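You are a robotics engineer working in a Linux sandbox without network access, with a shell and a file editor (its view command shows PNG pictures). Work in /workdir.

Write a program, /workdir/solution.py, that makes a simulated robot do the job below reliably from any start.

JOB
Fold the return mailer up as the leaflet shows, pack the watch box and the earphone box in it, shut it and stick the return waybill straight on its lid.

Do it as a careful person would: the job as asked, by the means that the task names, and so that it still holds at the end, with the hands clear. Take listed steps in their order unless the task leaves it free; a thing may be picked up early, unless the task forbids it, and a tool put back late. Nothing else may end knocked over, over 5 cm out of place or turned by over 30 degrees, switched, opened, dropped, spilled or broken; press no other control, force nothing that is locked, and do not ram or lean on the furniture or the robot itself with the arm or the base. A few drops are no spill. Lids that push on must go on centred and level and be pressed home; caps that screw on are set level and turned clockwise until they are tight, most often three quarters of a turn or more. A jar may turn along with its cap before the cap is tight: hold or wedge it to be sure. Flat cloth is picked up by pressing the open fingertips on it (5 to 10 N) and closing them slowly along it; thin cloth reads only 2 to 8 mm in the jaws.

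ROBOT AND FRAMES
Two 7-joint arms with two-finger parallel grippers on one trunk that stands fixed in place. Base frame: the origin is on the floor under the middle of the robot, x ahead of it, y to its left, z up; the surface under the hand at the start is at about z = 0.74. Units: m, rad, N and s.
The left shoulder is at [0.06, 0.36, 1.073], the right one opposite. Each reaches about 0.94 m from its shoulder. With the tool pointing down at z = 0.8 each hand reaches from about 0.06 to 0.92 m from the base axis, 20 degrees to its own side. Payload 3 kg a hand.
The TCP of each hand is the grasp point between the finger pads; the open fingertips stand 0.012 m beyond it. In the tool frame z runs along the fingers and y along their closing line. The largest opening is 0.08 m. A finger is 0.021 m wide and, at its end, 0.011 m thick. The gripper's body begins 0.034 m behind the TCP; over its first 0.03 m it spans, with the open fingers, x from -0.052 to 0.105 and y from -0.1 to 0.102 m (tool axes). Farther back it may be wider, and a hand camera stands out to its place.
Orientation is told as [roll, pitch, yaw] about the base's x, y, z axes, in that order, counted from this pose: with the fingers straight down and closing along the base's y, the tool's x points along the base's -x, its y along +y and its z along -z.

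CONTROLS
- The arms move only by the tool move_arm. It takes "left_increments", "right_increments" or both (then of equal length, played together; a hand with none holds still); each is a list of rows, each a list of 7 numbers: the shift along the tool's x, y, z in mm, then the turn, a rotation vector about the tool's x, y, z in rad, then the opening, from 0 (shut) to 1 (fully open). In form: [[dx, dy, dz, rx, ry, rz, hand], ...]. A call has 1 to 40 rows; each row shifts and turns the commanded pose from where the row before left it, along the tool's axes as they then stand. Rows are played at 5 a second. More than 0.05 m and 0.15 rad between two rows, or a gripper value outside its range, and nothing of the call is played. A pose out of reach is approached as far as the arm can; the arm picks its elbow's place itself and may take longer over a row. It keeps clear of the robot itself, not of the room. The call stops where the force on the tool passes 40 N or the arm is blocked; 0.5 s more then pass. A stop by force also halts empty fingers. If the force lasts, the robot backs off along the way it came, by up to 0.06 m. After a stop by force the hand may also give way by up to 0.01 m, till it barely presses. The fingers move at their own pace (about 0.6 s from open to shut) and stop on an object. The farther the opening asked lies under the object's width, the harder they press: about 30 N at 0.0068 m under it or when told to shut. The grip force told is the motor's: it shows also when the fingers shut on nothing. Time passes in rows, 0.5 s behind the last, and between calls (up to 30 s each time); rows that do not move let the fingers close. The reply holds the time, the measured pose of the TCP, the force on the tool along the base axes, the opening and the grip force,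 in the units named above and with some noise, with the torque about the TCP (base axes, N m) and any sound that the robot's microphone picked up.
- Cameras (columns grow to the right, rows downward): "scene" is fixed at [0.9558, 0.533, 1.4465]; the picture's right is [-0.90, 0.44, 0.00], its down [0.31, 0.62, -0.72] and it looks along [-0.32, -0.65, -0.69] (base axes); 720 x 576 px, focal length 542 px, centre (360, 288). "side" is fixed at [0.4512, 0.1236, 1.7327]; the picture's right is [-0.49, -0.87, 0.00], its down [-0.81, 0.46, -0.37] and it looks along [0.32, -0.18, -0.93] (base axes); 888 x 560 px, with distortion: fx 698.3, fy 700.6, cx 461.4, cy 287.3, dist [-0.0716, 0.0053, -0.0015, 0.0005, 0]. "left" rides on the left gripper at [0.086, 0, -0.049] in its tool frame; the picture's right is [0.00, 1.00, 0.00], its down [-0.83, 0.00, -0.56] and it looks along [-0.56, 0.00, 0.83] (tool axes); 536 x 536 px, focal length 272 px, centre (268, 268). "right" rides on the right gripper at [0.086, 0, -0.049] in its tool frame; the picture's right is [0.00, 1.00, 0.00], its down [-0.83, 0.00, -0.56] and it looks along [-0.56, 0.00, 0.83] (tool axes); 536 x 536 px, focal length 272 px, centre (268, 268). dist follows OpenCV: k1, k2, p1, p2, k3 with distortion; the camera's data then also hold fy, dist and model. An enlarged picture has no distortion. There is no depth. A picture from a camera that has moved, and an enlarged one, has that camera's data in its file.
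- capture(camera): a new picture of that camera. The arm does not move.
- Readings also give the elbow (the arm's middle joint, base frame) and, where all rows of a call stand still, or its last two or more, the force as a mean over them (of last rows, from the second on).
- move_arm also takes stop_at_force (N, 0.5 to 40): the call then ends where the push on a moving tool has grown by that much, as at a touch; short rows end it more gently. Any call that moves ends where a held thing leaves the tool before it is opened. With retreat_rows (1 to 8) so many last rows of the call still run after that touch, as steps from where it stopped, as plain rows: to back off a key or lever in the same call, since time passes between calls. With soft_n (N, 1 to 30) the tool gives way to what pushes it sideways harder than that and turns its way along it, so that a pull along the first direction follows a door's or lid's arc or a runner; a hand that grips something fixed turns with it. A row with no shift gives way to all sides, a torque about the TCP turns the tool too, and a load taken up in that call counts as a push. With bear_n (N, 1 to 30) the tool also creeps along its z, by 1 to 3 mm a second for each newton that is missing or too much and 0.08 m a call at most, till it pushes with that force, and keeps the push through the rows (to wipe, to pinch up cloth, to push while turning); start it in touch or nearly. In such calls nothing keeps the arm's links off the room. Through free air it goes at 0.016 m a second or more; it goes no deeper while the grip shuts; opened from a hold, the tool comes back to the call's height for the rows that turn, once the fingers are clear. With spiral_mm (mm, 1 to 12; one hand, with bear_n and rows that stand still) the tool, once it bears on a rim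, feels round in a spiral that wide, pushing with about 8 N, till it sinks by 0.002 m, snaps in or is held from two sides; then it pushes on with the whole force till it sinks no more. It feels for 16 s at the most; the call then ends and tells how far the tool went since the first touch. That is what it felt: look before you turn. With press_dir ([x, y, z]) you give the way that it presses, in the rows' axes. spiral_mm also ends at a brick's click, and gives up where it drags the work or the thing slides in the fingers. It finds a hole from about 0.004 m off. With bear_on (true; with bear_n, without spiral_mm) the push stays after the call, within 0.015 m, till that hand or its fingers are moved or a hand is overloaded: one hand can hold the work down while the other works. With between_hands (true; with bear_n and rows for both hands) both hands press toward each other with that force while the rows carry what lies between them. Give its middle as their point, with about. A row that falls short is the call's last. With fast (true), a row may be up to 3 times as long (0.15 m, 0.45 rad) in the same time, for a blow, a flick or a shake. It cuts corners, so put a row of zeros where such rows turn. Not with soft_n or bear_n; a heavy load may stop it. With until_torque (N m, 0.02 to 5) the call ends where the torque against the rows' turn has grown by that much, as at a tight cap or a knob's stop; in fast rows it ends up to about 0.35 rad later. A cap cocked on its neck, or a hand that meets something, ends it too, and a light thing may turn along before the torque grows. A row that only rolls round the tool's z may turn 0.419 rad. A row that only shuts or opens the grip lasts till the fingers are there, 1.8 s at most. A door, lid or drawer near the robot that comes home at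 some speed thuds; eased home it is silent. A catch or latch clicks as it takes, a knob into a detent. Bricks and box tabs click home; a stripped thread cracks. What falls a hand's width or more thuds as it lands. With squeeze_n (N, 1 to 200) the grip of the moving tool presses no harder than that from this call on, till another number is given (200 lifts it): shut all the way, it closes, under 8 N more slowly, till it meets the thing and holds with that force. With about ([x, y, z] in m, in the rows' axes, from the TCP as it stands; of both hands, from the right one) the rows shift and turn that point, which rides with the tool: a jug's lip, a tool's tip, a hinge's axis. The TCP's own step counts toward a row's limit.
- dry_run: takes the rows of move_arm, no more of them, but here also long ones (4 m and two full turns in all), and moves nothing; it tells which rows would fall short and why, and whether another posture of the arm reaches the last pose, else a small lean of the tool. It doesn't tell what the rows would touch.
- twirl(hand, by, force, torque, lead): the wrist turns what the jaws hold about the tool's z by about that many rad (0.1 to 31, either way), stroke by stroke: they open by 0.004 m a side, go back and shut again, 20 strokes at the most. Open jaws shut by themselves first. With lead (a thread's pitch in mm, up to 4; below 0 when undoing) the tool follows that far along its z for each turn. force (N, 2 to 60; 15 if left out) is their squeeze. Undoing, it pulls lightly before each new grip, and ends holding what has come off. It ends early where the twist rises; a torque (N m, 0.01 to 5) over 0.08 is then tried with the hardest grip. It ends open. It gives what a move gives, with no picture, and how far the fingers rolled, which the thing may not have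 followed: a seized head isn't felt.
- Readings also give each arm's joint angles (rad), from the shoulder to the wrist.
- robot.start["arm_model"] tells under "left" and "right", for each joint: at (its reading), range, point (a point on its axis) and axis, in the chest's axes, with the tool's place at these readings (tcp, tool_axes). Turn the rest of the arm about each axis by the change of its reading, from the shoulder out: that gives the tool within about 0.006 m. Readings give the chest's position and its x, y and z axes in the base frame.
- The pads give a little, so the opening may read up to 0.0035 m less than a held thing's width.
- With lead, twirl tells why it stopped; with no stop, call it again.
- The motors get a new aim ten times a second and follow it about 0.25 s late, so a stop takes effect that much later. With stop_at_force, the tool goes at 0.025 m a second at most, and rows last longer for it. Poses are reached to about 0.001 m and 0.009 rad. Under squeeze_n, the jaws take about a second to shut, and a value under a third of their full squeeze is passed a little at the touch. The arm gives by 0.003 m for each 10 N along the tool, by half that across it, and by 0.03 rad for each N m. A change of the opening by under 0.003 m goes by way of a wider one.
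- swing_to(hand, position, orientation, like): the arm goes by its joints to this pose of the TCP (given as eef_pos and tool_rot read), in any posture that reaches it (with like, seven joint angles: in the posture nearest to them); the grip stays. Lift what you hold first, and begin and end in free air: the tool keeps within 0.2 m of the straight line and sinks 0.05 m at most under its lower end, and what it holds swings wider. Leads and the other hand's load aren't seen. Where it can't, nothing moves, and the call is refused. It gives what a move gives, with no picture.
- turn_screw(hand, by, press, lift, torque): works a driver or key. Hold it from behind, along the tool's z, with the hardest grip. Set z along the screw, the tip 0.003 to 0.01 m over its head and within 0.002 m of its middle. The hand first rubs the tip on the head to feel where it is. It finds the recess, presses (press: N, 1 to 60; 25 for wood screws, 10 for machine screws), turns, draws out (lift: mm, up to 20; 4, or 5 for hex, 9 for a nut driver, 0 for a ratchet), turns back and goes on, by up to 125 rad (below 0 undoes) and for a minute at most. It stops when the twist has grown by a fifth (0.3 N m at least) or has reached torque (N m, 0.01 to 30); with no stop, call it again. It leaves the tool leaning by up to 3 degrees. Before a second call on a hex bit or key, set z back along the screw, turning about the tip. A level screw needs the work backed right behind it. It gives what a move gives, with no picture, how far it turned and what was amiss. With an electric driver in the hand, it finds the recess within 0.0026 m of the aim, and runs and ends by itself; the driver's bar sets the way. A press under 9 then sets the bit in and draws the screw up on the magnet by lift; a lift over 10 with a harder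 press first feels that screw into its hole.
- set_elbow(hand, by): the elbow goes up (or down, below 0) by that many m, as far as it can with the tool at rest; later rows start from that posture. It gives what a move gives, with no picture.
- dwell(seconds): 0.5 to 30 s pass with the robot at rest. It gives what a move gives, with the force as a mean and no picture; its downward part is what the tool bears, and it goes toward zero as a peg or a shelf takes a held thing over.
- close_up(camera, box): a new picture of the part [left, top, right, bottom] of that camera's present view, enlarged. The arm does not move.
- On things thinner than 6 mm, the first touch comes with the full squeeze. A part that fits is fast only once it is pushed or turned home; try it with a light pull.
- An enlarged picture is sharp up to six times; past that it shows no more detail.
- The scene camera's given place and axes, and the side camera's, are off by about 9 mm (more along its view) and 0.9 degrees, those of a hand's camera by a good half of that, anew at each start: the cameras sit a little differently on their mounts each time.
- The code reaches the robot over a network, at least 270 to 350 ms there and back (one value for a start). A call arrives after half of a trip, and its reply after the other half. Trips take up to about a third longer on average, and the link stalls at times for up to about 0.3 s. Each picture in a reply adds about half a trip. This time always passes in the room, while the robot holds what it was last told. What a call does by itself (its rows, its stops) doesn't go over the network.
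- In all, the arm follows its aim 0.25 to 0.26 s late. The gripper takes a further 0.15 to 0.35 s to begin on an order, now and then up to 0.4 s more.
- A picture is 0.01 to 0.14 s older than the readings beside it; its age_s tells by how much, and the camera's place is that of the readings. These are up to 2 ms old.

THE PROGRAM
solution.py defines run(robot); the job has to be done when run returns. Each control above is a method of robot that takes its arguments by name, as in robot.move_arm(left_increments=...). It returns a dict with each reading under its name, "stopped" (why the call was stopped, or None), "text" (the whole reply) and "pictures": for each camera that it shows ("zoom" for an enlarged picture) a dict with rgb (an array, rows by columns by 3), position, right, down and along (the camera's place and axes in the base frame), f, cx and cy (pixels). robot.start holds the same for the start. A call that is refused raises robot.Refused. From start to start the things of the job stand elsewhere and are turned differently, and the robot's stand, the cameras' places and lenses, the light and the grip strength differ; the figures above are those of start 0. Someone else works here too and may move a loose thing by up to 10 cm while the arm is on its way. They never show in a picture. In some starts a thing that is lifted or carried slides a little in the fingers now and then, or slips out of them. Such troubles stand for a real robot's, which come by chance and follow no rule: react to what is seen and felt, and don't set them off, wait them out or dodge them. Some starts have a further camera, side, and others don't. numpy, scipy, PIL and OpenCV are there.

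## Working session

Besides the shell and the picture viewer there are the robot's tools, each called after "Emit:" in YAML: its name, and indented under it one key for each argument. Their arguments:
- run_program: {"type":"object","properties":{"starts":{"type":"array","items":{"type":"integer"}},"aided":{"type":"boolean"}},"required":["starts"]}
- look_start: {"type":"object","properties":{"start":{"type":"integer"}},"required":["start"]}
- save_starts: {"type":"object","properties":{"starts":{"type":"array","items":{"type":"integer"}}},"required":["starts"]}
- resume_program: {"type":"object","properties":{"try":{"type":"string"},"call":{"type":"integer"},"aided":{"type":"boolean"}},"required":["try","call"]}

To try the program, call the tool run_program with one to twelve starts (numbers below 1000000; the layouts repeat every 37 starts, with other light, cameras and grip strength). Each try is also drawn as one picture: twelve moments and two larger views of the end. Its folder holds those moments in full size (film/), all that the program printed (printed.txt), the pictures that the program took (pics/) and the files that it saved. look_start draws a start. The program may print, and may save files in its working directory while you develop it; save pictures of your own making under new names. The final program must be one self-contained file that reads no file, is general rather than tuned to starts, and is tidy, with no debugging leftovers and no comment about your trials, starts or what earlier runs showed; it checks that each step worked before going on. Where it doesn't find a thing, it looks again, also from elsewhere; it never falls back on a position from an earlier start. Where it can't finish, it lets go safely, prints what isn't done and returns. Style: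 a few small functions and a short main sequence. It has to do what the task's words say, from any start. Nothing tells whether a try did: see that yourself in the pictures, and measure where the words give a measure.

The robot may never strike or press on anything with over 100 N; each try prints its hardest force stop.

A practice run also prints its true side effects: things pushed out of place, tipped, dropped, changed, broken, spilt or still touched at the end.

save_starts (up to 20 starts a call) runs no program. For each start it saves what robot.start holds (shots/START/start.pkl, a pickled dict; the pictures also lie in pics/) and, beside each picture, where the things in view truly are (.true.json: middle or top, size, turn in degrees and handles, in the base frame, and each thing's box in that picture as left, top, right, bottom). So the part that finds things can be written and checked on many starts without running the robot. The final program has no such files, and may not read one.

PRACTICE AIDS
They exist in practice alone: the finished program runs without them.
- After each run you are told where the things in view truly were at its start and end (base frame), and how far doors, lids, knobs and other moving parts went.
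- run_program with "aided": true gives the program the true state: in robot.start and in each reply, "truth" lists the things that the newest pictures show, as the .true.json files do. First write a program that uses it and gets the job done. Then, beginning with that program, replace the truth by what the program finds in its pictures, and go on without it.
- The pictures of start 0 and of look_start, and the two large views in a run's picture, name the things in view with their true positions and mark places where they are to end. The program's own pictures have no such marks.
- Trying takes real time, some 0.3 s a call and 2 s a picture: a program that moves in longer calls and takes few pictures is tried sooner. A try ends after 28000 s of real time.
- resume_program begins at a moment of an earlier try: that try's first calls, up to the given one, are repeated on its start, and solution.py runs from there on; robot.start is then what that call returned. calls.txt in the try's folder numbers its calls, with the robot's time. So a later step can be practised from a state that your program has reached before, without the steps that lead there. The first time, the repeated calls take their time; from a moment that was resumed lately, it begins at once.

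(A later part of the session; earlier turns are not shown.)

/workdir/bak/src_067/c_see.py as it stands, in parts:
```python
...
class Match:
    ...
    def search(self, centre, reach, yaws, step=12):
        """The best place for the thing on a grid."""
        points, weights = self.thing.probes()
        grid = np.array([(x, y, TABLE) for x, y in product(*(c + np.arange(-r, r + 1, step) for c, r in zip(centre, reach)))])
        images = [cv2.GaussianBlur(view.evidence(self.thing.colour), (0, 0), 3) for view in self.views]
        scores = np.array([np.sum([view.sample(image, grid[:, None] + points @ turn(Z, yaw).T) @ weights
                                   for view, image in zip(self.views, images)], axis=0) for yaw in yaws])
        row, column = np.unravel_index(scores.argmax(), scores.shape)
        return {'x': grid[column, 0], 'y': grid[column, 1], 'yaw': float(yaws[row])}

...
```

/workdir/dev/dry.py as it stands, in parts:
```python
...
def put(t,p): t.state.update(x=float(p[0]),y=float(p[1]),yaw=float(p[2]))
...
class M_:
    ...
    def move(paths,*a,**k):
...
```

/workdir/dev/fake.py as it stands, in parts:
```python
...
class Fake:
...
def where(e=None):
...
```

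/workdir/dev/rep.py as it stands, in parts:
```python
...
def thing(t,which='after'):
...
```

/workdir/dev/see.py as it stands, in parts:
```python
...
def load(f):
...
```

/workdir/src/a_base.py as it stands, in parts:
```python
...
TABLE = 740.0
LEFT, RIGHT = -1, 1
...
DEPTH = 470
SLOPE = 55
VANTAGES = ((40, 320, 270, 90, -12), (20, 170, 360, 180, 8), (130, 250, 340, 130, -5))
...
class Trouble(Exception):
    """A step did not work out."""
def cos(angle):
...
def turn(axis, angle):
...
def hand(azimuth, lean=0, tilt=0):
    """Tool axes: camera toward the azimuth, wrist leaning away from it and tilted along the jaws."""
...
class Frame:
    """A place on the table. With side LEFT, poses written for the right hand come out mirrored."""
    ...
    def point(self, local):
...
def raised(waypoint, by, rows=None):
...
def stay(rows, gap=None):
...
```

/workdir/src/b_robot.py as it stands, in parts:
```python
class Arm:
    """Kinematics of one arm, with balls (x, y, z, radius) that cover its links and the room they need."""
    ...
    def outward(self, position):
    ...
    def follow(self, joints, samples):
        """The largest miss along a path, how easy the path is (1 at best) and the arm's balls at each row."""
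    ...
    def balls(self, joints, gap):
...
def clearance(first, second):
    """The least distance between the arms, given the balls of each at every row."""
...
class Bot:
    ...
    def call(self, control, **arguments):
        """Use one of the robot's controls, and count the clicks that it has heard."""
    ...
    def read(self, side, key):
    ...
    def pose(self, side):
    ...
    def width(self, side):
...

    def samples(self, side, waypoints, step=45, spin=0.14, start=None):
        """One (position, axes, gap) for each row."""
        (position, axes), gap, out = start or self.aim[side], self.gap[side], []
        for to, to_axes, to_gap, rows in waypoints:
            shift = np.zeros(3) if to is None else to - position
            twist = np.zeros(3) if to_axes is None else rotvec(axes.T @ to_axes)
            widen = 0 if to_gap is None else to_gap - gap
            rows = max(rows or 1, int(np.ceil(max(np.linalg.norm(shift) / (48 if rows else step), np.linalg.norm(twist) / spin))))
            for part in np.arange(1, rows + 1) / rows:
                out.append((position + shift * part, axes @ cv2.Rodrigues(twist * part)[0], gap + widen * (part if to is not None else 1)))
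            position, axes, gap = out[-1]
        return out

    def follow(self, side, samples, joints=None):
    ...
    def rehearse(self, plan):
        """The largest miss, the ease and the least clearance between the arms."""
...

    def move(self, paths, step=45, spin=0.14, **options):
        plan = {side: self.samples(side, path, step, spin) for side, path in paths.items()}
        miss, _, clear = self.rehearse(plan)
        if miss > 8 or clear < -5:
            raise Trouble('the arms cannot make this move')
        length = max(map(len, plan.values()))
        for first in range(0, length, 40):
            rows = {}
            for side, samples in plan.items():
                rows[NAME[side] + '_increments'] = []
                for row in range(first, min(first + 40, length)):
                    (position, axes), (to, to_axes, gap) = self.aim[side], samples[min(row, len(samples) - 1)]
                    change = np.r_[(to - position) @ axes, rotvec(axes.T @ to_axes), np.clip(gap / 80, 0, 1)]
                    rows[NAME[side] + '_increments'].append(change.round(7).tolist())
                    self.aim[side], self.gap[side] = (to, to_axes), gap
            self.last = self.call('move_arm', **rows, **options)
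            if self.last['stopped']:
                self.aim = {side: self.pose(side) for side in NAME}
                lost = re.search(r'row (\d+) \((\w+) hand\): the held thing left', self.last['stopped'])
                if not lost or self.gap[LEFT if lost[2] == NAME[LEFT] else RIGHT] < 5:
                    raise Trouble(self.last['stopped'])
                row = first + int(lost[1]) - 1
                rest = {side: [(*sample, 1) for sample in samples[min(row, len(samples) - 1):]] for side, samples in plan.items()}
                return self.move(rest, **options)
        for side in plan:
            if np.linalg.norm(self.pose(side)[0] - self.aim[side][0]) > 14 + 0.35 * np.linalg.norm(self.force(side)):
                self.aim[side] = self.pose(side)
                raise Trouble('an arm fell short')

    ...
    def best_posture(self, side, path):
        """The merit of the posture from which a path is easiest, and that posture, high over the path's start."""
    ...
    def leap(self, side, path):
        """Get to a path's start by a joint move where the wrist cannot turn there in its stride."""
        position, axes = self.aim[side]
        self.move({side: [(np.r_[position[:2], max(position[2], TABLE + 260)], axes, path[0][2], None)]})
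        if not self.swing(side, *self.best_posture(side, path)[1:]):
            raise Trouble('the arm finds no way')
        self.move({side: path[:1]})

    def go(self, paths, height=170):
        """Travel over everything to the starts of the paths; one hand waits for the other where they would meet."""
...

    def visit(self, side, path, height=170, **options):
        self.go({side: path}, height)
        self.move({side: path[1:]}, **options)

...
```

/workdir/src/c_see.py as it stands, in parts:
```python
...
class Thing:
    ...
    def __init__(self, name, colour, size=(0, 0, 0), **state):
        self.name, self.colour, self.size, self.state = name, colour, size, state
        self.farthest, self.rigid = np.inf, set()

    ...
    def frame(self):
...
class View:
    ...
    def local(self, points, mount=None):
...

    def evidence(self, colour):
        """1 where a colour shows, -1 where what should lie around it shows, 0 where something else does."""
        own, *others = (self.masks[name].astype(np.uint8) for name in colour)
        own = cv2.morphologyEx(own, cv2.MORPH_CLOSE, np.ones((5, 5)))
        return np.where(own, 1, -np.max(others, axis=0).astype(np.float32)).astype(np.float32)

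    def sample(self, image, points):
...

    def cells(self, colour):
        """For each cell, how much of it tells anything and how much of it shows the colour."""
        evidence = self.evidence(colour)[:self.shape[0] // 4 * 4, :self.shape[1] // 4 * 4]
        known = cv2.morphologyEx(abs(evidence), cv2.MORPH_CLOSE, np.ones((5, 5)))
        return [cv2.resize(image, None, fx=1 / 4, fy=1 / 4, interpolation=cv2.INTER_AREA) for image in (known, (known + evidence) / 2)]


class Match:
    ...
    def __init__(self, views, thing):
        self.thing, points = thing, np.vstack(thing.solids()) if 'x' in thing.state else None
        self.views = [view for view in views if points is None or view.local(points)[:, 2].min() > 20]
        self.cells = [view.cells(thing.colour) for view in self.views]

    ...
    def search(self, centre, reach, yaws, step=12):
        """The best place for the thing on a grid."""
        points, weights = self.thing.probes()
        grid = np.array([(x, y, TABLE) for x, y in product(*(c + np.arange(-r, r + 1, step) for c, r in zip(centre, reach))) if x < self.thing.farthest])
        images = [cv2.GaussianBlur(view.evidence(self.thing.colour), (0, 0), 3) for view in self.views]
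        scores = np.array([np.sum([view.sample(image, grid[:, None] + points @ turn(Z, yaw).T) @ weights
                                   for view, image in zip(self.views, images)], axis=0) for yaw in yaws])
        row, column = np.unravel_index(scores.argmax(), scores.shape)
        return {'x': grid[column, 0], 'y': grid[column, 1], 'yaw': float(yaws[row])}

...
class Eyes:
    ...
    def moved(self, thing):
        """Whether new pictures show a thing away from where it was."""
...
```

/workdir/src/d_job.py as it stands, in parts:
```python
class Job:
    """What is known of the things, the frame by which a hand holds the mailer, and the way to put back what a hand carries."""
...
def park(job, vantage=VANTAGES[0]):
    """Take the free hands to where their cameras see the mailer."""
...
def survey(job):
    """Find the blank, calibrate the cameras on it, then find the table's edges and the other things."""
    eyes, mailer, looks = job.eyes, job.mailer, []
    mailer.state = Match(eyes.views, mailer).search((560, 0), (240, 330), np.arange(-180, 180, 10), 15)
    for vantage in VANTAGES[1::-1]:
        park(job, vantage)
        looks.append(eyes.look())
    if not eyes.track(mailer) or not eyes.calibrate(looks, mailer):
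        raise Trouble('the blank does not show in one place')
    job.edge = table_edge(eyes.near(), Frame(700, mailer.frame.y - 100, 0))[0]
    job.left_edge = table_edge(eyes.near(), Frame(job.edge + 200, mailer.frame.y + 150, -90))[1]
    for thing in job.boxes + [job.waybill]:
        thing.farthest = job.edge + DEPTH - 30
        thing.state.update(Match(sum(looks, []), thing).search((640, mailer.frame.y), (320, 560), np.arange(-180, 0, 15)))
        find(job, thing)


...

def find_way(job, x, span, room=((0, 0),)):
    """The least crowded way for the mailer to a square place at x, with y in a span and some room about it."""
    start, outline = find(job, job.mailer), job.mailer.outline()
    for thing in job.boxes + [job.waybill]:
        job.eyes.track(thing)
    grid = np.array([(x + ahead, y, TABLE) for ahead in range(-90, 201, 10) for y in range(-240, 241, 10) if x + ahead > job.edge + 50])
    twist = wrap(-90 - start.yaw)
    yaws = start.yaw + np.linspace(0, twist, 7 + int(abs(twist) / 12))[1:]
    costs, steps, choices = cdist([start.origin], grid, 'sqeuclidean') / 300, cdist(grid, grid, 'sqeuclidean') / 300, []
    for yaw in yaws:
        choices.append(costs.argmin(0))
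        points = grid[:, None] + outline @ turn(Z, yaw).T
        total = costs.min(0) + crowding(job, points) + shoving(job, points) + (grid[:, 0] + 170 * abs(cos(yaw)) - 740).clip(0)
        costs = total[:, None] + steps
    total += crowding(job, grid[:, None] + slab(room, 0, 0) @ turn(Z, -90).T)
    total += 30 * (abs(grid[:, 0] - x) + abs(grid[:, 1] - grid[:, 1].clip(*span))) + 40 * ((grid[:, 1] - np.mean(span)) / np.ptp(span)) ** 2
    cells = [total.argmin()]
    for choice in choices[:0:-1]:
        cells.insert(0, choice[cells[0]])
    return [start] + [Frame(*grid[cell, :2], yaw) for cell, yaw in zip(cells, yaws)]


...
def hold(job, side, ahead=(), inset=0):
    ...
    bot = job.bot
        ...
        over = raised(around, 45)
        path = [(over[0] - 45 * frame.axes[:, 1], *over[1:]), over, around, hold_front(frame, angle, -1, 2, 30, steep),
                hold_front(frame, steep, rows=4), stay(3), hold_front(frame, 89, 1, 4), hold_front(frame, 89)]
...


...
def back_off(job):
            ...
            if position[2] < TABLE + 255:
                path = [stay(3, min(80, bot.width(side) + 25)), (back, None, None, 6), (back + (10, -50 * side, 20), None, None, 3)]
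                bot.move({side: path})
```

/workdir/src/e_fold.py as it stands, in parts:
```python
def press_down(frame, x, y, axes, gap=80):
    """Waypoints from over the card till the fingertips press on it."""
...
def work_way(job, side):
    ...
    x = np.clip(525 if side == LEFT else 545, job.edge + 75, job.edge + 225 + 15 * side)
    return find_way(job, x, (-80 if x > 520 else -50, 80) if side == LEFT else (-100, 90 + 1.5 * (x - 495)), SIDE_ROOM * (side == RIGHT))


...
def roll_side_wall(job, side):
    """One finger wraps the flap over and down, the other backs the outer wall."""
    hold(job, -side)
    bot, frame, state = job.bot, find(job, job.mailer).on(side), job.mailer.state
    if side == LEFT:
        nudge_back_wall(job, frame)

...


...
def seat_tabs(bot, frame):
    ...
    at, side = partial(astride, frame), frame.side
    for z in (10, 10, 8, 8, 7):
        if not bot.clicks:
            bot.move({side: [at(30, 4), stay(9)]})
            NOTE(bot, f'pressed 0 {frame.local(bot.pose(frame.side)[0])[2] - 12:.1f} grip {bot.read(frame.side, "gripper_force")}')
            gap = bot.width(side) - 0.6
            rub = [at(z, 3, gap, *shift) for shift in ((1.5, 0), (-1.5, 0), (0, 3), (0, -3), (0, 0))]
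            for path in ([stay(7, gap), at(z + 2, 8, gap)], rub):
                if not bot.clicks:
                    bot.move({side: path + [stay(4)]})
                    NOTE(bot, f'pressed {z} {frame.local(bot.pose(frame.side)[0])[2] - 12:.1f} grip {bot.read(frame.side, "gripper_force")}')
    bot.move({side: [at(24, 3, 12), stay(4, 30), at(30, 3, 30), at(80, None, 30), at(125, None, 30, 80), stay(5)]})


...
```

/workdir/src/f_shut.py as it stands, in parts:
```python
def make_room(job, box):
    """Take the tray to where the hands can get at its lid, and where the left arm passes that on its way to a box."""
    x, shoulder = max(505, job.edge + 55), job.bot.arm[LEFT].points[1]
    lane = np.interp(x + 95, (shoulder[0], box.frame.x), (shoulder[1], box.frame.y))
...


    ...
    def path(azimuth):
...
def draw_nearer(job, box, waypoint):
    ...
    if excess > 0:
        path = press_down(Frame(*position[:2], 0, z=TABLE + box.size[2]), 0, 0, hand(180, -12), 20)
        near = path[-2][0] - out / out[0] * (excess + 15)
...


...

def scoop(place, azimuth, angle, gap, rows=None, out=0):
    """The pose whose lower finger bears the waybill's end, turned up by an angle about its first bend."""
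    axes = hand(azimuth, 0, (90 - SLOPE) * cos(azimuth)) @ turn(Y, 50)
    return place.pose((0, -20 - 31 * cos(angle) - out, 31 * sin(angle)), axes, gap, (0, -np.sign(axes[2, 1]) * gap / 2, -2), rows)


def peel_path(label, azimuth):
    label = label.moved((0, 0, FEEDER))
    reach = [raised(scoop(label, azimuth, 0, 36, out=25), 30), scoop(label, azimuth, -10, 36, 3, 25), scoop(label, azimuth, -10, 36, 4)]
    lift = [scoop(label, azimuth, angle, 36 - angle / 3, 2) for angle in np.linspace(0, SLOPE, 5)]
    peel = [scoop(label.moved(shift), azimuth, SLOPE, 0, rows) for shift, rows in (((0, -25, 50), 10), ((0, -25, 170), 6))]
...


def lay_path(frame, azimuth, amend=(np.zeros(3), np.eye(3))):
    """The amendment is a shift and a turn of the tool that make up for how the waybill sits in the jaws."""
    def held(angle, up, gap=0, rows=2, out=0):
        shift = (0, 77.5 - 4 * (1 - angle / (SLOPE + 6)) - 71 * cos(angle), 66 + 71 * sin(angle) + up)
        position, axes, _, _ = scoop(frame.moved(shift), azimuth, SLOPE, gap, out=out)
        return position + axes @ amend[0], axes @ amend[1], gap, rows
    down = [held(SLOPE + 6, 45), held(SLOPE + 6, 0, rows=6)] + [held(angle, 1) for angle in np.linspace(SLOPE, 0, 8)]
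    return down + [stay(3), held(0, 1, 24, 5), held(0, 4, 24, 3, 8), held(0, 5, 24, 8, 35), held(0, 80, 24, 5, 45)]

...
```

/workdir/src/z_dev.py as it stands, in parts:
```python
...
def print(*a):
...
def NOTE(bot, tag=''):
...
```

```bash
cd /workdir; sed -n '/packing the earphone/,/packing the watch/p' runs/070_start2/dev.txt | cut -c1-220; grep -E "see (earphone|watch)|moved\? (earphone|watch)" runs/070_start*/dev.txt | cut -c6-150 | awk '{print}' | head -40
```

```text
== 975s #408 packing the earphone box [524.7 110.4 -90.2] 285.0 389.96961689746786
   packed? earphone box [-21.6   2.2   0. ] 3 0.0 err [ -81.4 -175.7   68.1]
   ~ 1027s earphone box moved [ 608.  309.  749. -155.] -> [ 556.  304.  749. -152.]
TROUBLE 1027s #434 the earphone box is not in the jaws ['pack:1171']
  1027s at trouble | Linner=94 Ltop=85 Louter=90 Lbear=90 Lfear=90 back=90 Rtop=88 | M [505.  -9.   0.] -90.0 0 | F 23.0 0.0 w 0.1 79.8
   packed? earphone box [-10.2 -64.8   0. ] -13 0.04 err [-115.4 -302.3   49.3]
   ~ 1109s earphone box moved [ 556.  304.  749. -152.] -> [511. -38. 770. 179.]
  1109s lowered | Linner=94 Ltop=85 Louter=90 Lbear=90 Lfear=90 back=90 Rtop=88 Router=90 Rinner=92 front=89 | M [506. -39.   2.] -90.0 2 | F 0.0 0.0 w 50.9 79.8
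   ~ 1113s earphone box moved [511. -38. 770. 179.] -> [ 514.  -39.  752. -180.]
   packed? earphone box [1.5 7.2 0. ] -93 0.66 err [ 1.5 -1.9 -2. ]
== 1117s #484 packing the watch box [508.2 -39.5 -89.2] 285.0 389.96961689746786
070_start1/dev.txt:  70s see watch box  err [-1.1  2.7  0.2]  cpu 0.7
070_start1/dev.txt:  103s see watch box  err [-1.1  2.6 -0.2]  cpu 0.5
070_start1/dev.txt:  713s see earphone box  err [ 1.7  1.3 -2.5]  cpu 0.6
070_start1/dev.txt:  775s see earphone box  err [-0.2  1.   3. ]  cpu 0.5
070_start1/dev.txt:  775s see watch box  err [-1.3  2.8  0. ]  cpu 0.5
070_start1/dev.txt:  822s see watch box  err [-1.6  2.9  0.8]  cpu 0.7
070_start12/dev.txt:  870s see earphone box  err [ 3.  -0.  -0.1]  cpu 0.4
070_start20/dev.txt:  243s see earphone box  err [ 1.5 -1.5 -2.6]  cpu 0.5
070_start21/dev.txt:  132s see earphone box  err [ 3.  -1.8  0.6]  cpu 0.5
070_start21/dev.txt:  165s see earphone box  err [ 1.7 -3.4  2.4]  cpu 0.5
070_start21/dev.txt:  206s see earphone box  err [ 0.7 -1.2  2.6]  cpu 0.4
070_start21/dev.txt:  242s see earphone box  err [ 1.5 -3.   0.8]  cpu 0.6
070_start21/dev.txt:  275s see earphone box  err [ 1.  -2.9 -0.3]  cpu 0.5
070_start21/dev.txt:  700s see earphone box  err [ 2.  -2.8  2.7]  cpu 0.5
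070_start21/dev.txt:  900s see earphone box  err [1.2 0.6 2.8]  cpu 0.5
070_start21/dev.txt:  923s see earphone box  err [ 3.  -1.   0.9]  cpu 0.5
070_start21/dev.txt:  949s see earphone box  err [ 3.4 -1.9  1.9]  cpu 0.7
070_start34/dev.txt:  12s see earphone box  err [ 2.9 -1.3 -0.3]  cpu 0.9
070_start34/dev.txt:  12s see earphone box  err [ 2.8 -1.4 -0.8]  cpu 0.7
070_start34/dev.txt:  76s see earphone box  err [ 2.7 -1.5 -0.3]  cpu 0.4
070_start34/dev.txt:  131s see earphone box  err [ 2.8 -1.6  0.2]  cpu 0.4
070_start34/dev.txt:  219s see earphone box  err [ 2.5 -1.6  0.6]  cpu 0.5
070_start34/dev.txt:  301s see earphone box  err [2.8 0.8 1.2]  cpu 0.5
070_start34/dev.txt:  384s see earphone box  err [ 2.6 -1.5 -0.3]  cpu 0.5
070_start34/dev.txt:  902s see earphone box  err [ 2.6  1.2 -0.2]  cpu 0.5
070_start34/dev.txt:  926s see earphone box  err [ 2.6 -0.8  0.3]  cpu 0.5
070_start35/dev.txt:  213s see earphone box  err [ 2.5  2.  -0.7]  cpu 0.4
070_start35/dev.txt:  213s see watch box  err [1.9 2.9 0.8]  cpu 0.4
070_start6/dev.txt:  206s see earphone box  err [ 0.3  2.4 -3. ]  cpu 1.0
070_start6/dev.txt:  286s see earphone box  err [ 11.5   2.2 -13.1]  cpu 0.8
070_start6/dev.txt:  594s see earphone box  err [101.3  -5.5  -7.5]  cpu 0.8
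070_start6/dev.txt:  793s see earphone box  err [107.9   9.8  -5.2]  cpu 0.8
070_start6/dev.txt:  814s see earphone box  err [ 87.  -11.1 -16.5]  cpu 0.9
070_start6/dev.txt:  820s see earphone box  err [ 84.4 -10.5 -20.8]  cpu 0.7
070_start6/dev.txt:  820s see earphone box  err [ 83.9 -11.7 -25.6]  cpu 0.9
070_start6/dev.txt:  830s see earphone box  err [ 82.3  -9.7 -22.4]  cpu 0.5
070_start6/dev.txt:  830s see earphone box  err [ 82.7  -9.  -19. ]  cpu 0.6
070_start6/dev.txt:  842s see earphone box  err [ 85.  -10.3 -17. ]  cpu 0.8
070_start6/dev.txt:  842s see earphone box  err [ 83.3 -10.5 -16.4]  cpu 0.6
```

```bash
cd /workdir; python3 - <<'E'
import pickle,numpy as np
D=pickle.load(open('dev/layouts.pkl','rb'))
for n in range(37):
    d=D[n]; E=round((np.median(d['es'])-35)/50)*50+35
    r=lambda p:round(np.hypot(p[0]-60,p[1]-360))
    print(n,'E',E,'L',d['left'],'M',[int(v) for v in d['mailer']],'ear',[int(v) for v in d['ear']],r(d['ear']),'watch',[int(v) for v in d['watch']],r(d['watch']),'label',[int(v) for v in d['label']])
E
cat dev/d.py | head -80
```

```text
0 E 485 L 338 M [680, -90, 127] ear [859, 243, -158] 808 watch [600, 166, 156] 574 label [744, -408, -79]
1 E 385 L 438 M [477, 107, -94] ear [801, 320, -166] 742 watch [553, 363, 151] 493 label [514, -309, -57]
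2 E 385 L 388 M [473, 23, -97] ear [608, 309, -155] 550 watch [385, 329, 9] 326 label [398, -351, -68]
3 E 385 L 438 M [565, 59, -114] ear [752, 315, 99] 693 watch [533, 363, 18] 473 label [629, -260, -113]
4 E 385 L 438 M [499, 21, -70] ear [705, 338, 96] 645 watch [459, 367, -58] 399 label [476, -280, -89]
5 E 385 L 338 M [462, -39, -56] ear [608, 276, -66] 554 watch [392, 245, 0] 351 label [412, -412, -96]
6 E 385 L 238 M [508, -125, -117] ear [773, 1, 39] 798 watch [621, 160, -16] 596 label [509, -471, -108]
7 E 435 L 238 M [508, -102, -126] ear [737, 133, -135] 714 watch [426, 156, -12] 419 label [432, -480, -123]
8 E 485 L 288 M [493, -69, -84] ear [746, 151, -129] 717 watch [542, 225, 176] 501 label [499, -422, -123]
9 E 435 L 238 M [570, -94, -114] ear [805, 52, 159] 806 watch [533, 163, 2] 512 label [674, -464, -53]
10 E 485 L 338 M [539, -48, -109] ear [706, 189, -89] 668 watch [529, 264, 16] 479 label [458, -390, -70]
11 E 385 L 288 M [449, -95, -87] ear [679, 141, -178] 657 watch [397, 199, -148] 373 label [482, -415, -69]
12 E 335 L 388 M [497, 3, -125] ear [697, 276, 123] 643 watch [404, 278, 76] 354 label [504, -332, -82]
13 E 435 L 338 M [466, -21, -108] ear [708, 173, -6] 674 watch [486, 256, -174] 439 label [444, -402, -58]
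14 E 335 L 238 M [467, -160, -78] ear [661, 112, -177] 650 watch [510, 178, 9] 485 label [600, -396, -108]
15 E 485 L 388 M [480, 16, -106] ear [705, 181, 102] 669 watch [405, 319, -52] 347 label [607, -296, -107]
16 E 385 L 388 M [551, -19, -69] ear [663, 326, -19] 604 watch [432, 280, -87] 381 label [483, -330, -97]
17 E 435 L 338 M [496, -49, -85] ear [752, 164, -120] 719 watch [570, 255, -16] 521 label [515, -358, -88]
18 E 385 L 338 M [496, -78, -78] ear [766, 207, -161] 722 watch [576, 244, -14] 529 label [681, -351, -96]
19 E 435 L 338 M [583, -59, -79] ear [714, 194, 11] 675 watch [546, 245, -171] 499 label [627, -372, -126]
20 E 435 L 438 M [484, 57, -98] ear [648, 263, -157] 596 watch [465, 345, 0] 405 label [408, -291, -75]
21 E 485 L 438 M [557, 44, -90] ear [827, 243, -148] 776 watch [499, 354, 91] 439 label [709, -242, -80]
22 E 435 L 438 M [570, 57, -88] ear [729, 338, 105] 669 watch [580, 360, -90] 520 label [628, -320, -75]
23 E 435 L 288 M [517, -110, -79] ear [598, 172, 109] 570 watch [453, 195, 3] 426 label [644, -446, -69]
24 E 435 L 438 M [577, 38, -70] ear [733, 341, -106] 673 watch [590, 356, 2] 530 label [579, -307, -71]
25 E 435 L 338 M [468, -38, -116] ear [681, 139, -157] 659 watch [502, 283, -7] 449 label [624, -382, -80]
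26 E 385 L 238 M [500, -155, -108] ear [466, 127, 113] 468 watch [720, 77, 139] 718 label [548, -521, -77]
27 E 435 L 338 M [437, -61, -91] ear [721, 178, -1] 686 watch [523, 268, 73] 472 label [441, -419, -56]
28 E 435 L 388 M [474, 11, -96] ear [764, 292, -32] 707 watch [450, 300, 34] 395 label [534, -350, -92]
29 E 435 L 288 M [532, -60, -93] ear [749, 187, 8] 710 watch [548, 223, 19] 507 label [644, -450, -70]
30 E 335 L 288 M [452, -113, -69] ear [669, 168, -124] 639 watch [490, 206, 11] 457 label [599, -420, -66]
31 E 385 L 238 M [525, -177, -60] ear [758, 137, 50] 733 watch [497, 168, 172] 477 label [539, -493, -99]
32 E 435 L 288 M [431, -61, -110] ear [645, 223, 8] 601 watch [681, 118, 169] 666 label [502, -434, -74]
33 E 485 L 388 M [506, 8, -109] ear [684, 279, 142] 629 watch [530, 298, -14] 474 label [580, -299, -75]
34 E 385 L 338 M [414, -26, -120] ear [700, 208, -99] 658 watch [412, 250, 174] 369 label [403, -361, -100]
35 E 435 L 238 M [608, -71, -123] ear [750, 181, 14] 713 watch [520, 157, 90] 503 label [726, -466, -113]
36 E 435 L 288 M [475, -79, -95] ear [770, 131, -93] 746 watch [448, 201, 17] 419 label [485, -436, -104]
import sys; sys.path.insert(0,'/workdir/dev')
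from dry import *
S.Eyes.share=lambda *a:0
def one(n): return dry(n,first=int(sys.argv[1]),last=int(sys.argv[2]),verbose=int(sys.argv[3]))
from multiprocessing import Pool
for r in Pool(2).imap(one,[int(a) for a in sys.argv[4:]] or range(37)): print(r,flush=True)
```

```bash
cd /workdir; grep -n "options\b" src/*.py | grep -v "options\.\|options =\|(options\|\*options" | cut -c1-150; python3 - <<'E'
import sys; sys.path.insert(0,'/workdir/dev'); from sub import *
sub('b_robot.py',
'''    def move(self, paths, step=45, spin=0.14, **options):
        plan = {side: self.samples(side, path, step, spin) for side, path in paths.items()}
        miss, _, clear = self.rehearse(plan)
        if miss > 8 or clear < -5:
            raise Trouble('the arms cannot make this move')
        length = max(map(len, plan.values()))
''','''    def move(self, paths, step=45):
        plan = {side: self.samples(side, path, step) for side, path in paths.items()}
        miss, _, clear = self.rehearse(plan)
        if miss > 8 or clear < -5:
            raise Trouble('the arms cannot make this move')
        self.play(plan)

    def escape(self, side, path):
        """A move out of a tight spot, made even where the arm cannot follow all of it exactly."""
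        self.play({side: self.samples(side, path)})

    def play(self, plan):
        length = max(map(len, plan.values()))
''',
"self.call('move_arm', **rows, **options)","self.call('move_arm', **rows)",
"return self.move(rest, **options)","return self.move(rest)",
"def samples(self, side, waypoints, step=45, spin=0.14, start=None):","def samples(self, side, waypoints, step=45, start=None):",
"np.linalg.norm(twist) / spin)","np.linalg.norm(twist) / 0.14)",
"self.move({side: [(np.r_[position[:2], max(position[2], TABLE + 260)], axes, path[0][2], None)]})","self.escape(side, [(np.r_[position[:2], max(position[2], TABLE + 260)], axes, path[0][2], None)])",
"def visit(self, side, path, height=170, **options):","def visit(self, side, path, height=170):",
"self.move({side: path[1:]}, **options)","self.move({side: path[1:]})")
sub('c_see.py',
'''    def evidence(self, colour):
        """1 where a colour shows, -1 where what should lie around it shows, 0 where something else does."""
        own, *others = (self.masks[name].astype(np.uint8) for name in colour)
        own = cv2.morphologyEx(own, cv2.MORPH_CLOSE, np.ones((5, 5)))
        return np.where(own, 1, -np.max(others, axis=0).astype(np.float32)).astype(np.float32)
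''','''    def short_of(self, x):
        """Where the picture shows the table's plane short of a line across it."""
        rows, columns = np.indices(self.shape)
        rays = np.dstack([columns - self.centre[0], rows - self.centre[1], np.full(self.shape, self.focal)]) @ (self.axes @ turn(self.mount[3:], 1)).T
        return rays[..., 0] * (self.position[2] - TABLE) < rays[..., 2] * (self.position[0] - x)

    def evidence(self, thing):
        """1 where a thing's colour shows, -1 where what should lie around it shows, 0 where something else does."""
        own, *others = (self.masks[name].astype(np.uint8) for name in thing.colour)
        own = cv2.morphologyEx(own & self.short_of(thing.farthest) if thing.farthest else own, cv2.MORPH_CLOSE, np.ones((5, 5)))
        return np.where(own, 1, -np.max(others, axis=0).astype(np.float32)).astype(np.float32)
''',
"self.farthest, self.rigid = np.inf, set()","self.farthest, self.rigid = None, set()",
'''    def cells(self, colour):
        """For each cell, how much of it tells anything and how much of it shows the colour."""
        evidence = self.evidence(colour)''','''    def cells(self, thing):
        """For each cell, how much of it tells anything and how much of it shows the thing's colour."""
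        evidence = self.evidence(thing)''',
"view.cells(thing.colour)","view.cells(thing)",
" for c, r in zip(centre, reach))) if x < self.thing.farthest])"," for c, r in zip(centre, reach)))])",
"view.evidence(self.thing.colour)","view.evidence(self.thing)")
sub('d_job.py',
"thing.farthest = job.edge + DEPTH - 30","thing.farthest = job.edge + DEPTH + 12",
'''def find_way(job, x, span, room=((0, 0),)):
    """The least crowded way for the mailer to a square place at x, with y in a span and some room about it."""''',
'''def find_way(job, x, span, room=((0, 0),), holder=None):
    """The least crowded way for the mailer to a square place at x, with y in a span, some room about it and room for an arm that holds it."""''',
'''    cells = [total.argmin()]
''','''    if holder:
        total += 60 * (405 - np.linalg.norm(job.bot.arm[holder].outward(grid - (135, 82 * holder, 0)), axis=1)).clip(0)
    cells = [total.argmin()]
''',
"path = [(over[0] - 45 * frame.axes[:, 1], *over[1:]), over,","path = [(over[0] - job.mailer.state.get('back', 0) / 2 * frame.axes[:, 1], *over[1:]), over,",
'''                path = [stay(3, min(80, bot.width(side) + 25)), (back, None, None, 6), (back + (10, -50 * side, 20), None, None, 3)]
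                bot.move({side: path})''','''                bot.escape(side, [stay(3, min(80, bot.width(side) + 25)), (back, None, None, 6), (back + (10, -50 * side, 20), None, None, 3)])''')
sub('e_fold.py',
"SIDE_ROOM * (side == RIGHT))","SIDE_ROOM * (side == RIGHT), -side)",
'''    """One finger wraps the flap over and down, the other backs the outer wall."""
''','''    """One finger wraps the flap over and down, the other backs the outer wall."""
    if job.bot.clicks:
        return
''')
cut('e_fold.py',"    for z in (10, 10, 8, 8, 7):","    bot.move({side: [at(24, 3, 12)",'''    for z in (10, 10, 8, 8, 7):
        with suppress(Trouble):
            if not bot.clicks:
                bot.move({side: [at(30, 4), stay(9)]})
                NOTE(bot, f'pressed 0 {frame.local(bot.pose(frame.side)[0])[2] - 12:.1f} grip {bot.read(frame.side, "gripper_force")}')
                gap = bot.width(side) - 0.6
                bot.move({side: [stay(4, gap + 4.5), stay(6, gap), at(z + 2, 8, gap), stay(4)]})
                NOTE(bot, f'pressed {z} {frame.local(bot.pose(frame.side)[0])[2] - 12:.1f} grip {bot.read(frame.side, "gripper_force")}')
            if not bot.clicks:
                bot.move({side: [at(z, 3, gap, *shift) for shift in ((1.5, 0), (-1.5, 0), (0, 3), (0, -3), (0, 0))] + [stay(4)]})
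                NOTE(bot, f'pressed {z} {frame.local(bot.pose(frame.side)[0])[2] - 12:.1f} grip {bot.read(frame.side, "gripper_force")}')
''')
sub('f_shut.py',
"x, shoulder = max(505, job.edge + 55), ","x, shoulder = np.clip(505, job.edge + 55, job.edge + 185), ",
"hand(180, -12), 20)","hand(np.degrees(np.arctan2(out[1], out[0])), 35), 20)",
"reach = [raised(scoop(label, azimuth, 0, 36, out=25), 30), scoop(label, azimuth, -10, 36, 3, 25), scoop(label, azimuth, -10, 36, 4)]",
"reach = [raised(scoop(label, azimuth, 0, 44, out=25), 30), scoop(label, azimuth, -10, 44, 3, 25), scoop(label, azimuth, -10, 44, 4)]",
"scoop(label, azimuth, angle, 36 - angle / 3, 2)","scoop(label, azimuth, angle, 42 - 0.44 * angle, 2)")
E
sed -n 1,200p dev/dry.py | cut -c1-220; grep -n "evidence(\|cells(" dev/*.py /tmp/v.py | cut -c1-160
```

```text
src/z_dev.py:6:np.set_printoptions(precision=1, suppress=True, linewidth=220)
# whole job against the fake robot with perfect eyes
import sys,os,io,contextlib; sys.path.insert(0,'/workdir/dev'); os.chdir('/workdir')
from lab import *
D=pickle.load(open('/workdir/dev/layouts.pkl','rb'))
def put(t,p): t.state.update(x=float(p[0]),y=float(p[1]),yaw=float(p[2]))
def track(eyes,thing,folds=()): thing.state.update(folds); return True
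S.Eyes.track=track; S.Eyes.moved=lambda e,t:False; S.Eyes.look=lambda e:[]; S.Eyes.__init__=lambda e,b:e.__dict__.update(views=[],mounts={},tables={})
S.LAB=S.DEV_HELD=lambda *a:0; S.packed=lambda *a,**k:False; S.stuck=lambda j:True
class M_:
    def __init__(s,*a): pass
    def fit(s,*a): pass
    def agreement(s): return 1
S.Match=M_; _locked=S.locked
def locked(job,side): job.bot.clicks=1; return _locked(job,side)
S.locked=locked
def boxdist(t,P,h):
    L=t.frame.local(P[:,:3]); b=np.c_[abs(L[:,:2])-np.array(t.size[:2])/2,L[:,2]-h]
    return np.linalg.norm(b.clip(0),axis=1)+b.max(1).clip(None,0)-P[:,3]
BALL0=BALL+['corner']*4
def dry(n,d=None,first=0,last=99,verbose=0,prep=None):
    d=d or D[n]; R=Fake(n,verbose); job=S.Job(R); job.edge=round((d['es'][3]-35)/50)*50+35; job.left_edge=d['left']
    for t,k in zip([job.mailer,job.waybill]+job.boxes,('mailer','label','ear','watch')): put(t,d[k])
    F=Thing('feeder',0,(120,118,75)); F.put(job.waybill.frame.moved((0,32,0))); out=[]; hits={}; places=[]
    mv=R.move_arm
    def move_arm(**k):
        n0=len(R.log); r=mv(**k); return r
    step=[0]; _b=S.Arm.balls
    def check(name):
        for poses,wh in R.log:
            pass
    S.park(job,VANTAGES[1]); S.park(job); prep and prep(job)
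    R.hook=[]
    def move(paths,*a,**k):
        mv0(paths,*a,**k)
        if 'draw_nearer' in where() and 'approach' not in where():
            b=min(job.boxes,key=lambda b:np.linalg.norm(b.frame.origin-paths[-1][2][0])); d=paths[-1][-1][0]-paths[-1][2][0]; b.state['x']+=d[0]; b.state['y']+=d[1]; places.append(f'drag{d[:2].round()}')
    mv0=job.bot.move; job.bot.move=move
    fw=S.find_way
    def find_way(job,*a):
        w=fw(job,*a); P=np.vstack([p.point(job.mailer.outline()) for p in w[1:]])
        g=[t.distance(P) for t in [F]+[b for b in job.boxes if not b.state.get('z')]]
        places.append(f'({w[-1].x:.0f},{w[-1].y:.0f})'+(str(np.round(g).astype(int).tolist()) if min(g)<4 else '')); return w
    S.find_way=find_way; S.DEV_SLIDE=lambda d,f:places.append('s'+'+-'[d<0]+''.join(f'<{a}{"+-"[b<0]}{"+-"[c<0]}{k:.0f}>' for k,(a,b,c) in f))
    for i,(name,action,chk) in enumerate(S.steps(job)):
        if i<max(first,1) or i>last: continue
        R.balls=[]
        try:
            action(job)
            if 'packing' in name: b=job.boxes['watch' in name]; b.put(job.mailer.frame); b.state['z']=3; S.find(job,job.mailer)
            elif chk: chk(job)
        except Trouble as e: out.append(f'{name}: {e} {where(e)} {LASTR[0]}'); break
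        P=np.vstack(R.balls); h=[]; BALL=BALL0
        if 'waybill' not in name and (x:=boxdist(F,P,75)).min()<8: h.append(f'feeder {x.min():.0f} {BALL[x.argmin()%len(BALL)]}')
        for b in job.boxes:
            if not b.state.get('z') and (x:=boxdist(b,P,19)).min()<2: h.append(f'{b.name} {x.min():.0f} {BALL[x.argmin()%len(BALL)]} {P[x.argmin()].round()}')
        x=(job.edge+485+(P[:,2]-740).clip(0)*.35-P[:,0])*.94-P[:,3]
        if x.min()<8: h.append(f'leaflet {x.min():.0f} {BALL[x.argmin()%len(BALL)]}')
        if h: out.append(f'{name}: '+', '.join(h))
    S.find_way=fw
    return f'{n} E{job.edge} {R.t:.0f}s {np.round(R.worst,2).tolist()} {R.wat if R.worst[0]<.06 else ''} {R.wcl if R.worst[1]<18 else ''} '+' '.join(p for i,p in enumerate(places) if i==0 or p!=places[i-1])+''.join('\n  
if __name__=='__main__':
    from multiprocessing import Pool
    ns=[int(a) for a in sys.argv[1:]] or range(37)
    for r in Pool(2).imap(dry,ns): print(r,flush=True)
dev/rep.py:40:        if colour: e=v.evidence(colour); im=(im*.7+np.where(e[...,None]>0,(0,40,76),np.where(e[...,None]<0,(76,0,0),0))).astype('u1')
dev/see.py:17:        if colour: e=v.evidence(colour); im=(im*.6+np.where(e[...,None]>0,(0,60,100),np.where(e[...,None]<0,(100,0,0),0))).astype('u1')
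```

```bash
cd /workdir; ./mk troubles=6 >/dev/null; cat > /tmp/p.py <<'E'
import sys; sys.path.insert(0,'/workdir/dev')
from dry import *
import itertools
def one(a):
    (x,y),az=a
    R=Fake(0,0); job=S.Job(R); bot=job.bot; S.put=put; put(job.mailer,(x,y,-90)); job.edge=385
    S.park(job,VANTAGES[1]); S.park(job); fr=job.mailer.frame
    lay=S.lay_path(fr,az)
    try: bot.go({1:lay},190); bot.move({1:lay[:-5]})
    except Trouble as e: return f'{a} {e}'
    other=bot.follow(1,bot.samples(1,lay[-5:]))[2]; out=[]
    for (px,py),azi,lean in itertools.product(((-12,32),),(60,90,120,150),(-30,-45)):
        lid=fr.moved((0,0,66)); p=S.press_down(lid,px,py,S.hand(azi,lean),0); p[0]=(p[1][0]-70*p[1][1][:,2],*p[1][1:3],None)
        m,post,over=bot.best_posture(-1,p)
        sm=bot.samples(-1,p,start=over); miss,ease,balls=bot.follow(-1,sm,np.array(post,float))
        cl=min(S.clearance(balls[-12:],other[:1]),S.clearance(balls[-1:],other))
        out.append(f'{azi}/{-lean}: e{ease:.1f} c{cl:.0f}')
    return f'{a} '+' | '.join(out)
from multiprocessing import Pool
for r in Pool(2).imap(one,list(itertools.product(((470,-135),(470,40),(505,-60),(540,-135)),(180,0)))): print(r,flush=True)
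E
python3 /tmp/p.py
```

```text
((470, -135), 180) 60/30: e-86.5 c-23 | 60/45: e-89.7 c-10 | 90/30: e0.6 c6 | 90/45: e-55.8 c23 | 120/30: e1.0 c11 | 120/45: e1.0 c27 | 150/30: e1.0 c9 | 150/45: e1.0 c29
((470, -135), 0) 60/30: e-86.5 c-10 | 60/45: e-89.7 c-57 | 90/30: e0.6 c-7 | 90/45: e-55.8 c5 | 120/30: e1.0 c-17 | 120/45: e1.0 c1 | 150/30: e1.0 c-52 | 150/45: e1.0 c-23
((470, 40), 180) 60/30: e1.0 c-27 | 60/45: e1.0 c-5 | 90/30: e1.0 c6 | 90/45: e1.0 c23 | 120/30: e1.0 c11 | 120/45: e1.0 c27 | 150/30: e1.0 c9 | 150/45: e1.0 c29
((470, 40), 0) 60/30: e1.0 c-10 | 60/45: e1.0 c8 | 90/30: e1.0 c-7 | 90/45: e1.0 c5 | 120/30: e1.0 c-12 | 120/45: e1.0 c1 | 150/30: e1.0 c-52 | 150/45: e1.0 c-23
((505, -60), 180) 60/30: e0.6 c-23 | 60/45: e-91.1 c-11 | 90/30: e0.9 c6 | 90/45: e-57.9 c23 | 120/30: e1.0 c11 | 120/45: e1.0 c27 | 150/30: e1.0 c9 | 150/45: e1.0 c29
((505, -60), 0) 60/30: e0.6 c-18 | 60/45: e-91.1 c-71 | 90/30: e0.9 c-7 | 90/45: e-57.9 c0 | 120/30: e1.0 c-15 | 120/45: e1.0 c1 | 150/30: e1.0 c-52 | 150/45: e1.0 c-23
((540, -135), 180) 60/30: e-87.5 c-29 | 60/45: e-98.1 c-55 | 90/30: e-52.6 c6 | 90/45: e-64.9 c11 | 120/30: e1.0 c11 | 120/45: e0.7 c27 | 150/30: e1.0 c9 | 150/45: e1.0 c29
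((540, -135), 0) 60/30: e-87.5 c-66 | 60/45: e-98.1 c-77 | 90/30: e-52.6 c-12 | 90/45: e-64.9 c-32 | 120/30: e1.0 c-17 | 120/45: e0.7 c1 | 150/30: e1.0 c-54 | 150/45: e1.0 c-23
```

```bash
cd /workdir; cat > /tmp/p2.py <<'E'
import sys; sys.path.insert(0,'/workdir/dev')
from dry import *
import itertools
from scipy.spatial.distance import cdist
def hb(p,ax,gap):
    L=np.vstack([S.Arm.HAND,S.Arm.FINGERS+np.sign(S.Arm.FINGERS)*(0,gap/2,0,0)]); return np.c_[p+L[:,:3]@ax.T,L[:,3]]
fr=S.Frame(500,-50,-90); lid=fr.moved((0,0,66))
for az in (180,0):
  for s in (55,45):
    p,ax,_,_=S.lay_path(fr,az)[-6]
    piv=fr.point((0,-17.5,67)); Rr=S.turn(fr.axes[:,0],55-s); p=piv+Rr@(p-piv); ax=Rr@ax
    Rb=hb(p,ax,0); n=ax[:,1]*np.sign(ax[2,1]); Rb2=hb(p+12*n,ax,24); res=[]
    for px,py,azi,lean,tilt,gap in itertools.product((-18,18),(38,),range(60,211,15),(-35,-45,-52),(-15,0,15),(0,40,80)):
      for f in ((1,-1) if gap else (1,)):
        A=S.hand(azi,lean,tilt); spot=(-10*np.sign(A[2,0]),f*(gap/2+5),12)
        q,B,_,_=lid.pose((px,py,-3),A,gap,spot); Lb=hb(q,B,gap); loc=fr.local(Lb[:,:3])
        other=fr.local(q+B@np.array([spot[0],-spot[1],12]))
        if gap and other[2]<61 and abs(other[0])<115 and abs(other[1])<78: continue
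        b=np.c_[abs(loc[:,:2])-(107,67),loc[:,2]-66]; d=(np.linalg.norm(b.clip(0),axis=1)+b.max(1).clip(None,0)-Lb[:,3])[:len(S.Arm.HAND)].min()
        t=(loc[:,2]-Lb[:,3]).min()
        if d<5 or t<10: continue
        c=min((cdist(Lb[:,:3],R_[:,:3])-Lb[:,3:]-R_[:,3]).min() for R_ in (Rb,Rb2))
        res.append((round(c),px,azi,lean,tilt,gap*f,round(d),round(t)))
    res.sort(reverse=True); print(az,s,res[:7]); print('    azi>=105',[r for r in res if r[2]>=105][:5]); print('    simple',[r for r in res if r[4]==0 and r[5]==0][:6])
E
python3 /tmp/p2.py
```

```text
180 55 [(44, 18, 90, -52, 0, 80, 27, 19), (43, 18, 105, -52, 0, 80, 24, 19), (43, -18, 165, -52, 15, -40, 15, 13), (43, -18, 165, -52, 15, -80, 22, 10), (43, -18, 150, -52, 15, -80, 24, 10), (43, -18, 135, -52, 15, 80, 11, 25), (43, -18, 135, -52, 15, 40, 21, 21)]
    azi>=105 [(43, 18, 105, -52, 0, 80, 24, 19), (43, -18, 165, -52, 15, -40, 15, 13), (43, -18, 165, -52, 15, -80, 22, 10), (43, -18, 150, -52, 15, -80, 24, 10), (43, -18, 135, -52, 15, 80, 11, 25)]
    simple [(42, -18, 105, -52, 0, 0, 24, 19), (41, -18, 120, -52, 0, 0, 24, 19), (41, -18, 90, -52, 0, 0, 27, 19), (39, -18, 120, -45, 0, 0, 29, 32), (38, -18, 135, -52, 0, 0, 20, 19), (38, -18, 105, -45, 0, 0, 29, 32)]
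180 45 [(51, 18, 135, -52, 15, -80, 25, 10), (50, 18, 105, -52, 0, 80, 24, 19), (50, 18, 90, -52, 0, 80, 27, 19), (50, 18, 75, -52, 0, 80, 25, 19), (50, 18, 60, -52, 0, 80, 24, 19), (49, 18, 135, -45, 15, -80, 29, 22), (49, 18, 90, -45, 0, 80, 31, 32)]
    azi>=105 [(51, 18, 135, -52, 15, -80, 25, 10), (50, 18, 105, -52, 0, 80, 24, 19), (49, 18, 135, -45, 15, -80, 29, 22), (49, -18, 165, -52, 15, -40, 15, 13), (49, -18, 165, -52, 15, -80, 22, 10)]
    simple [(48, -18, 105, -52, 0, 0, 24, 19), (48, -18, 90, -52, 0, 0, 27, 19), (48, -18, 75, -52, 0, 0, 24, 19), (47, -18, 105, -45, 0, 0, 29, 32), (47, -18, 90, -45, 0, 0, 31, 32), (46, -18, 120, -52, 0, 0, 24, 19)]
0 55 [(44, -18, 90, -52, 0, -80, 27, 19), (43, -18, 75, -52, 0, -80, 24, 19), (42, 18, 90, -52, 0, -40, 27, 19), (42, 18, 90, -52, 0, -80, 27, 19), (42, 18, 75, -52, 15, 0, 11, 18), (42, 18, 75, -52, 0, -40, 24, 19), (42, 18, 75, -52, 0, -80, 24, 19)]
    azi>=105 [(39, -18, 105, -52, 0, -80, 25, 19), (37, 18, 105, -52, 0, -80, 25, 19), (36, 18, 105, -52, 15, 0, 18, 18), (33, -18, 120, -52, 0, -80, 24, 19), (32, 18, 105, -52, 0, -40, 24, 19)]
    simple [(42, 18, 60, -52, 0, 0, 24, 19), (38, 18, 75, -52, 0, 0, 24, 19), (34, 18, 90, -52, 0, 0, 27, 19), (34, 18, 60, -45, 0, 0, 29, 32), (31, 18, 75, -45, 0, 0, 29, 32), (29, 18, 105, -52, 0, 0, 24, 19)]
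0 45 [(50, -18, 120, -52, 0, -80, 24, 19), (50, -18, 105, -52, 0, -80, 25, 19), (50, -18, 90, -52, 0, -80, 27, 19), (50, -18, 75, -52, 0, -80, 24, 19), (49, -18, 90, -45, 0, -80, 31, 32), (48, 18, 105, -52, 0, -40, 24, 19), (48, 18, 105, -52, 0, -80, 25, 19)]
    azi>=105 [(50, -18, 120, -52, 0, -80, 24, 19), (50, -18, 105, -52, 0, -80, 25, 19), (48, 18, 105, -52, 0, -40, 24, 19), (48, 18, 105, -52, 0, -80, 25, 19), (48, -18, 105, -52, -15, -80, 17, 25)]
    simple [(48, 18, 75, -52, 0, 0, 24, 19), (48, 18, 60, -52, 0, 0, 24, 19), (47, 18, 90, -52, 0, 0, 27, 19), (45, 18, 60, -45, 0, 0, 29, 32), (43, 18, 105, -52, 0, 0, 24, 19), (43, 18, 75, -45, 0, 0, 29, 32)]
```

```bash
cd /workdir; python3 - <<'E'
import sys; sys.path.insert(0,'/workdir/dev'); from sub import *
sub('f_shut.py',
"def scoop(place, azimuth, angle, gap, rows=None, out=0):","def scoop(place, azimuth, angle, gap, rows=None, out=0, slope=SLOPE):",
"(90 - SLOPE) * cos(azimuth)","(90 - slope) * cos(azimuth)",
"SLOPE, gap, out=out)","SLOPE, gap, out=out, slope=min(45 + angle / 2, SLOPE))",
"held(0, 1, 24, 5), held(0, 4, 24, 3, 8), held(0, 5, 24, 8, 35), held(0, 80, 24, 5, 45)]","held(0, 1, 14, 4), held(0, 4, 14, 3, 8), held(0, 5, 14, 10, 45), held(0, 80, 24, 5, 70)]")
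E
./mk troubles=6 >/dev/null; python3 - <<'E'
s=open('/tmp/p.py').read()
s=s.replace("((-12,32),),(60,90,120,150),(-30,-45)","((18*S.cos(az),38),),(75,90,105,120,135),(-50,)").replace("(470,-135),(470,40),(505,-60),(540,-135)","(470,-135),(470,40),(505,-135),(505,-60),(505,20),(540,-135)")
open('/tmp/p.py','w').write(s)
E
python3 /tmp/p.py
```

```text
((470, -135), 180) 75/50: e-76.8 c28 | 90/50: e-60.0 c46 | 105/50: e0.6 c49 | 120/50: e1.0 c48 | 135/50: e1.0 c47
((470, -135), 0) 75/50: e-78.7 c-46 | 90/50: e-62.0 c-32 | 105/50: e-45.0 c-34 | 120/50: e0.8 c26 | 135/50: e1.0 c8
((470, 40), 180) 75/50: e1.0 c40 | 90/50: e1.0 c46 | 105/50: e1.0 c49 | 120/50: e1.0 c48 | 135/50: e1.0 c47
((470, 40), 0) 75/50: e0.7 c-9 | 90/50: e1.0 c15 | 105/50: e1.0 c35 | 120/50: e1.0 c26 | 135/50: e1.0 c8
((505, -135), 180) 75/50: e-81.0 c11 | 90/50: e-64.5 c41 | 105/50: e-47.7 c49 | 120/50: e1.0 c48 | 135/50: e1.0 c47
((505, -135), 0) 75/50: e-82.5 c-47 | 90/50: e-66.0 c-37 | 105/50: e-49.2 c-16 | 120/50: e0.5 c26 | 135/50: e1.0 c8
((505, -60), 180) 75/50: e-77.8 c40 | 90/50: e-61.2 c46 | 105/50: e0.7 c49 | 120/50: e1.0 c48 | 135/50: e1.0 c47
((505, -60), 0) 75/50: e-79.3 c-97 | 90/50: e-62.8 c-49 | 105/50: e-45.9 c8 | 120/50: e1.0 c26 | 135/50: e1.0 c8
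((505, 20), 180) 75/50: e-80.6 c-11 | 90/50: e0.7 c46 | 105/50: e1.0 c49 | 120/50: e1.0 c48 | 135/50: e1.0 c47
((505, 20), 0) 75/50: e-78.0 c-119 | 90/50: e-63.1 c-30 | 105/50: e1.0 c24 | 120/50: e1.0 c26 | 135/50: e1.0 c8
((540, -135), 180) 75/50: e-84.8 c-2 | 90/50: e-68.5 c30 | 105/50: e-52.0 c43 | 120/50: e0.2 c48 | 135/50: e1.0 c47
((540, -135), 0) 75/50: e-86.0 c-37 | 90/50: e-69.6 c-31 | 105/50: e-53.0 c-24 | 120/50: e-36.3 c-14 | 135/50: e0.8 c8
```

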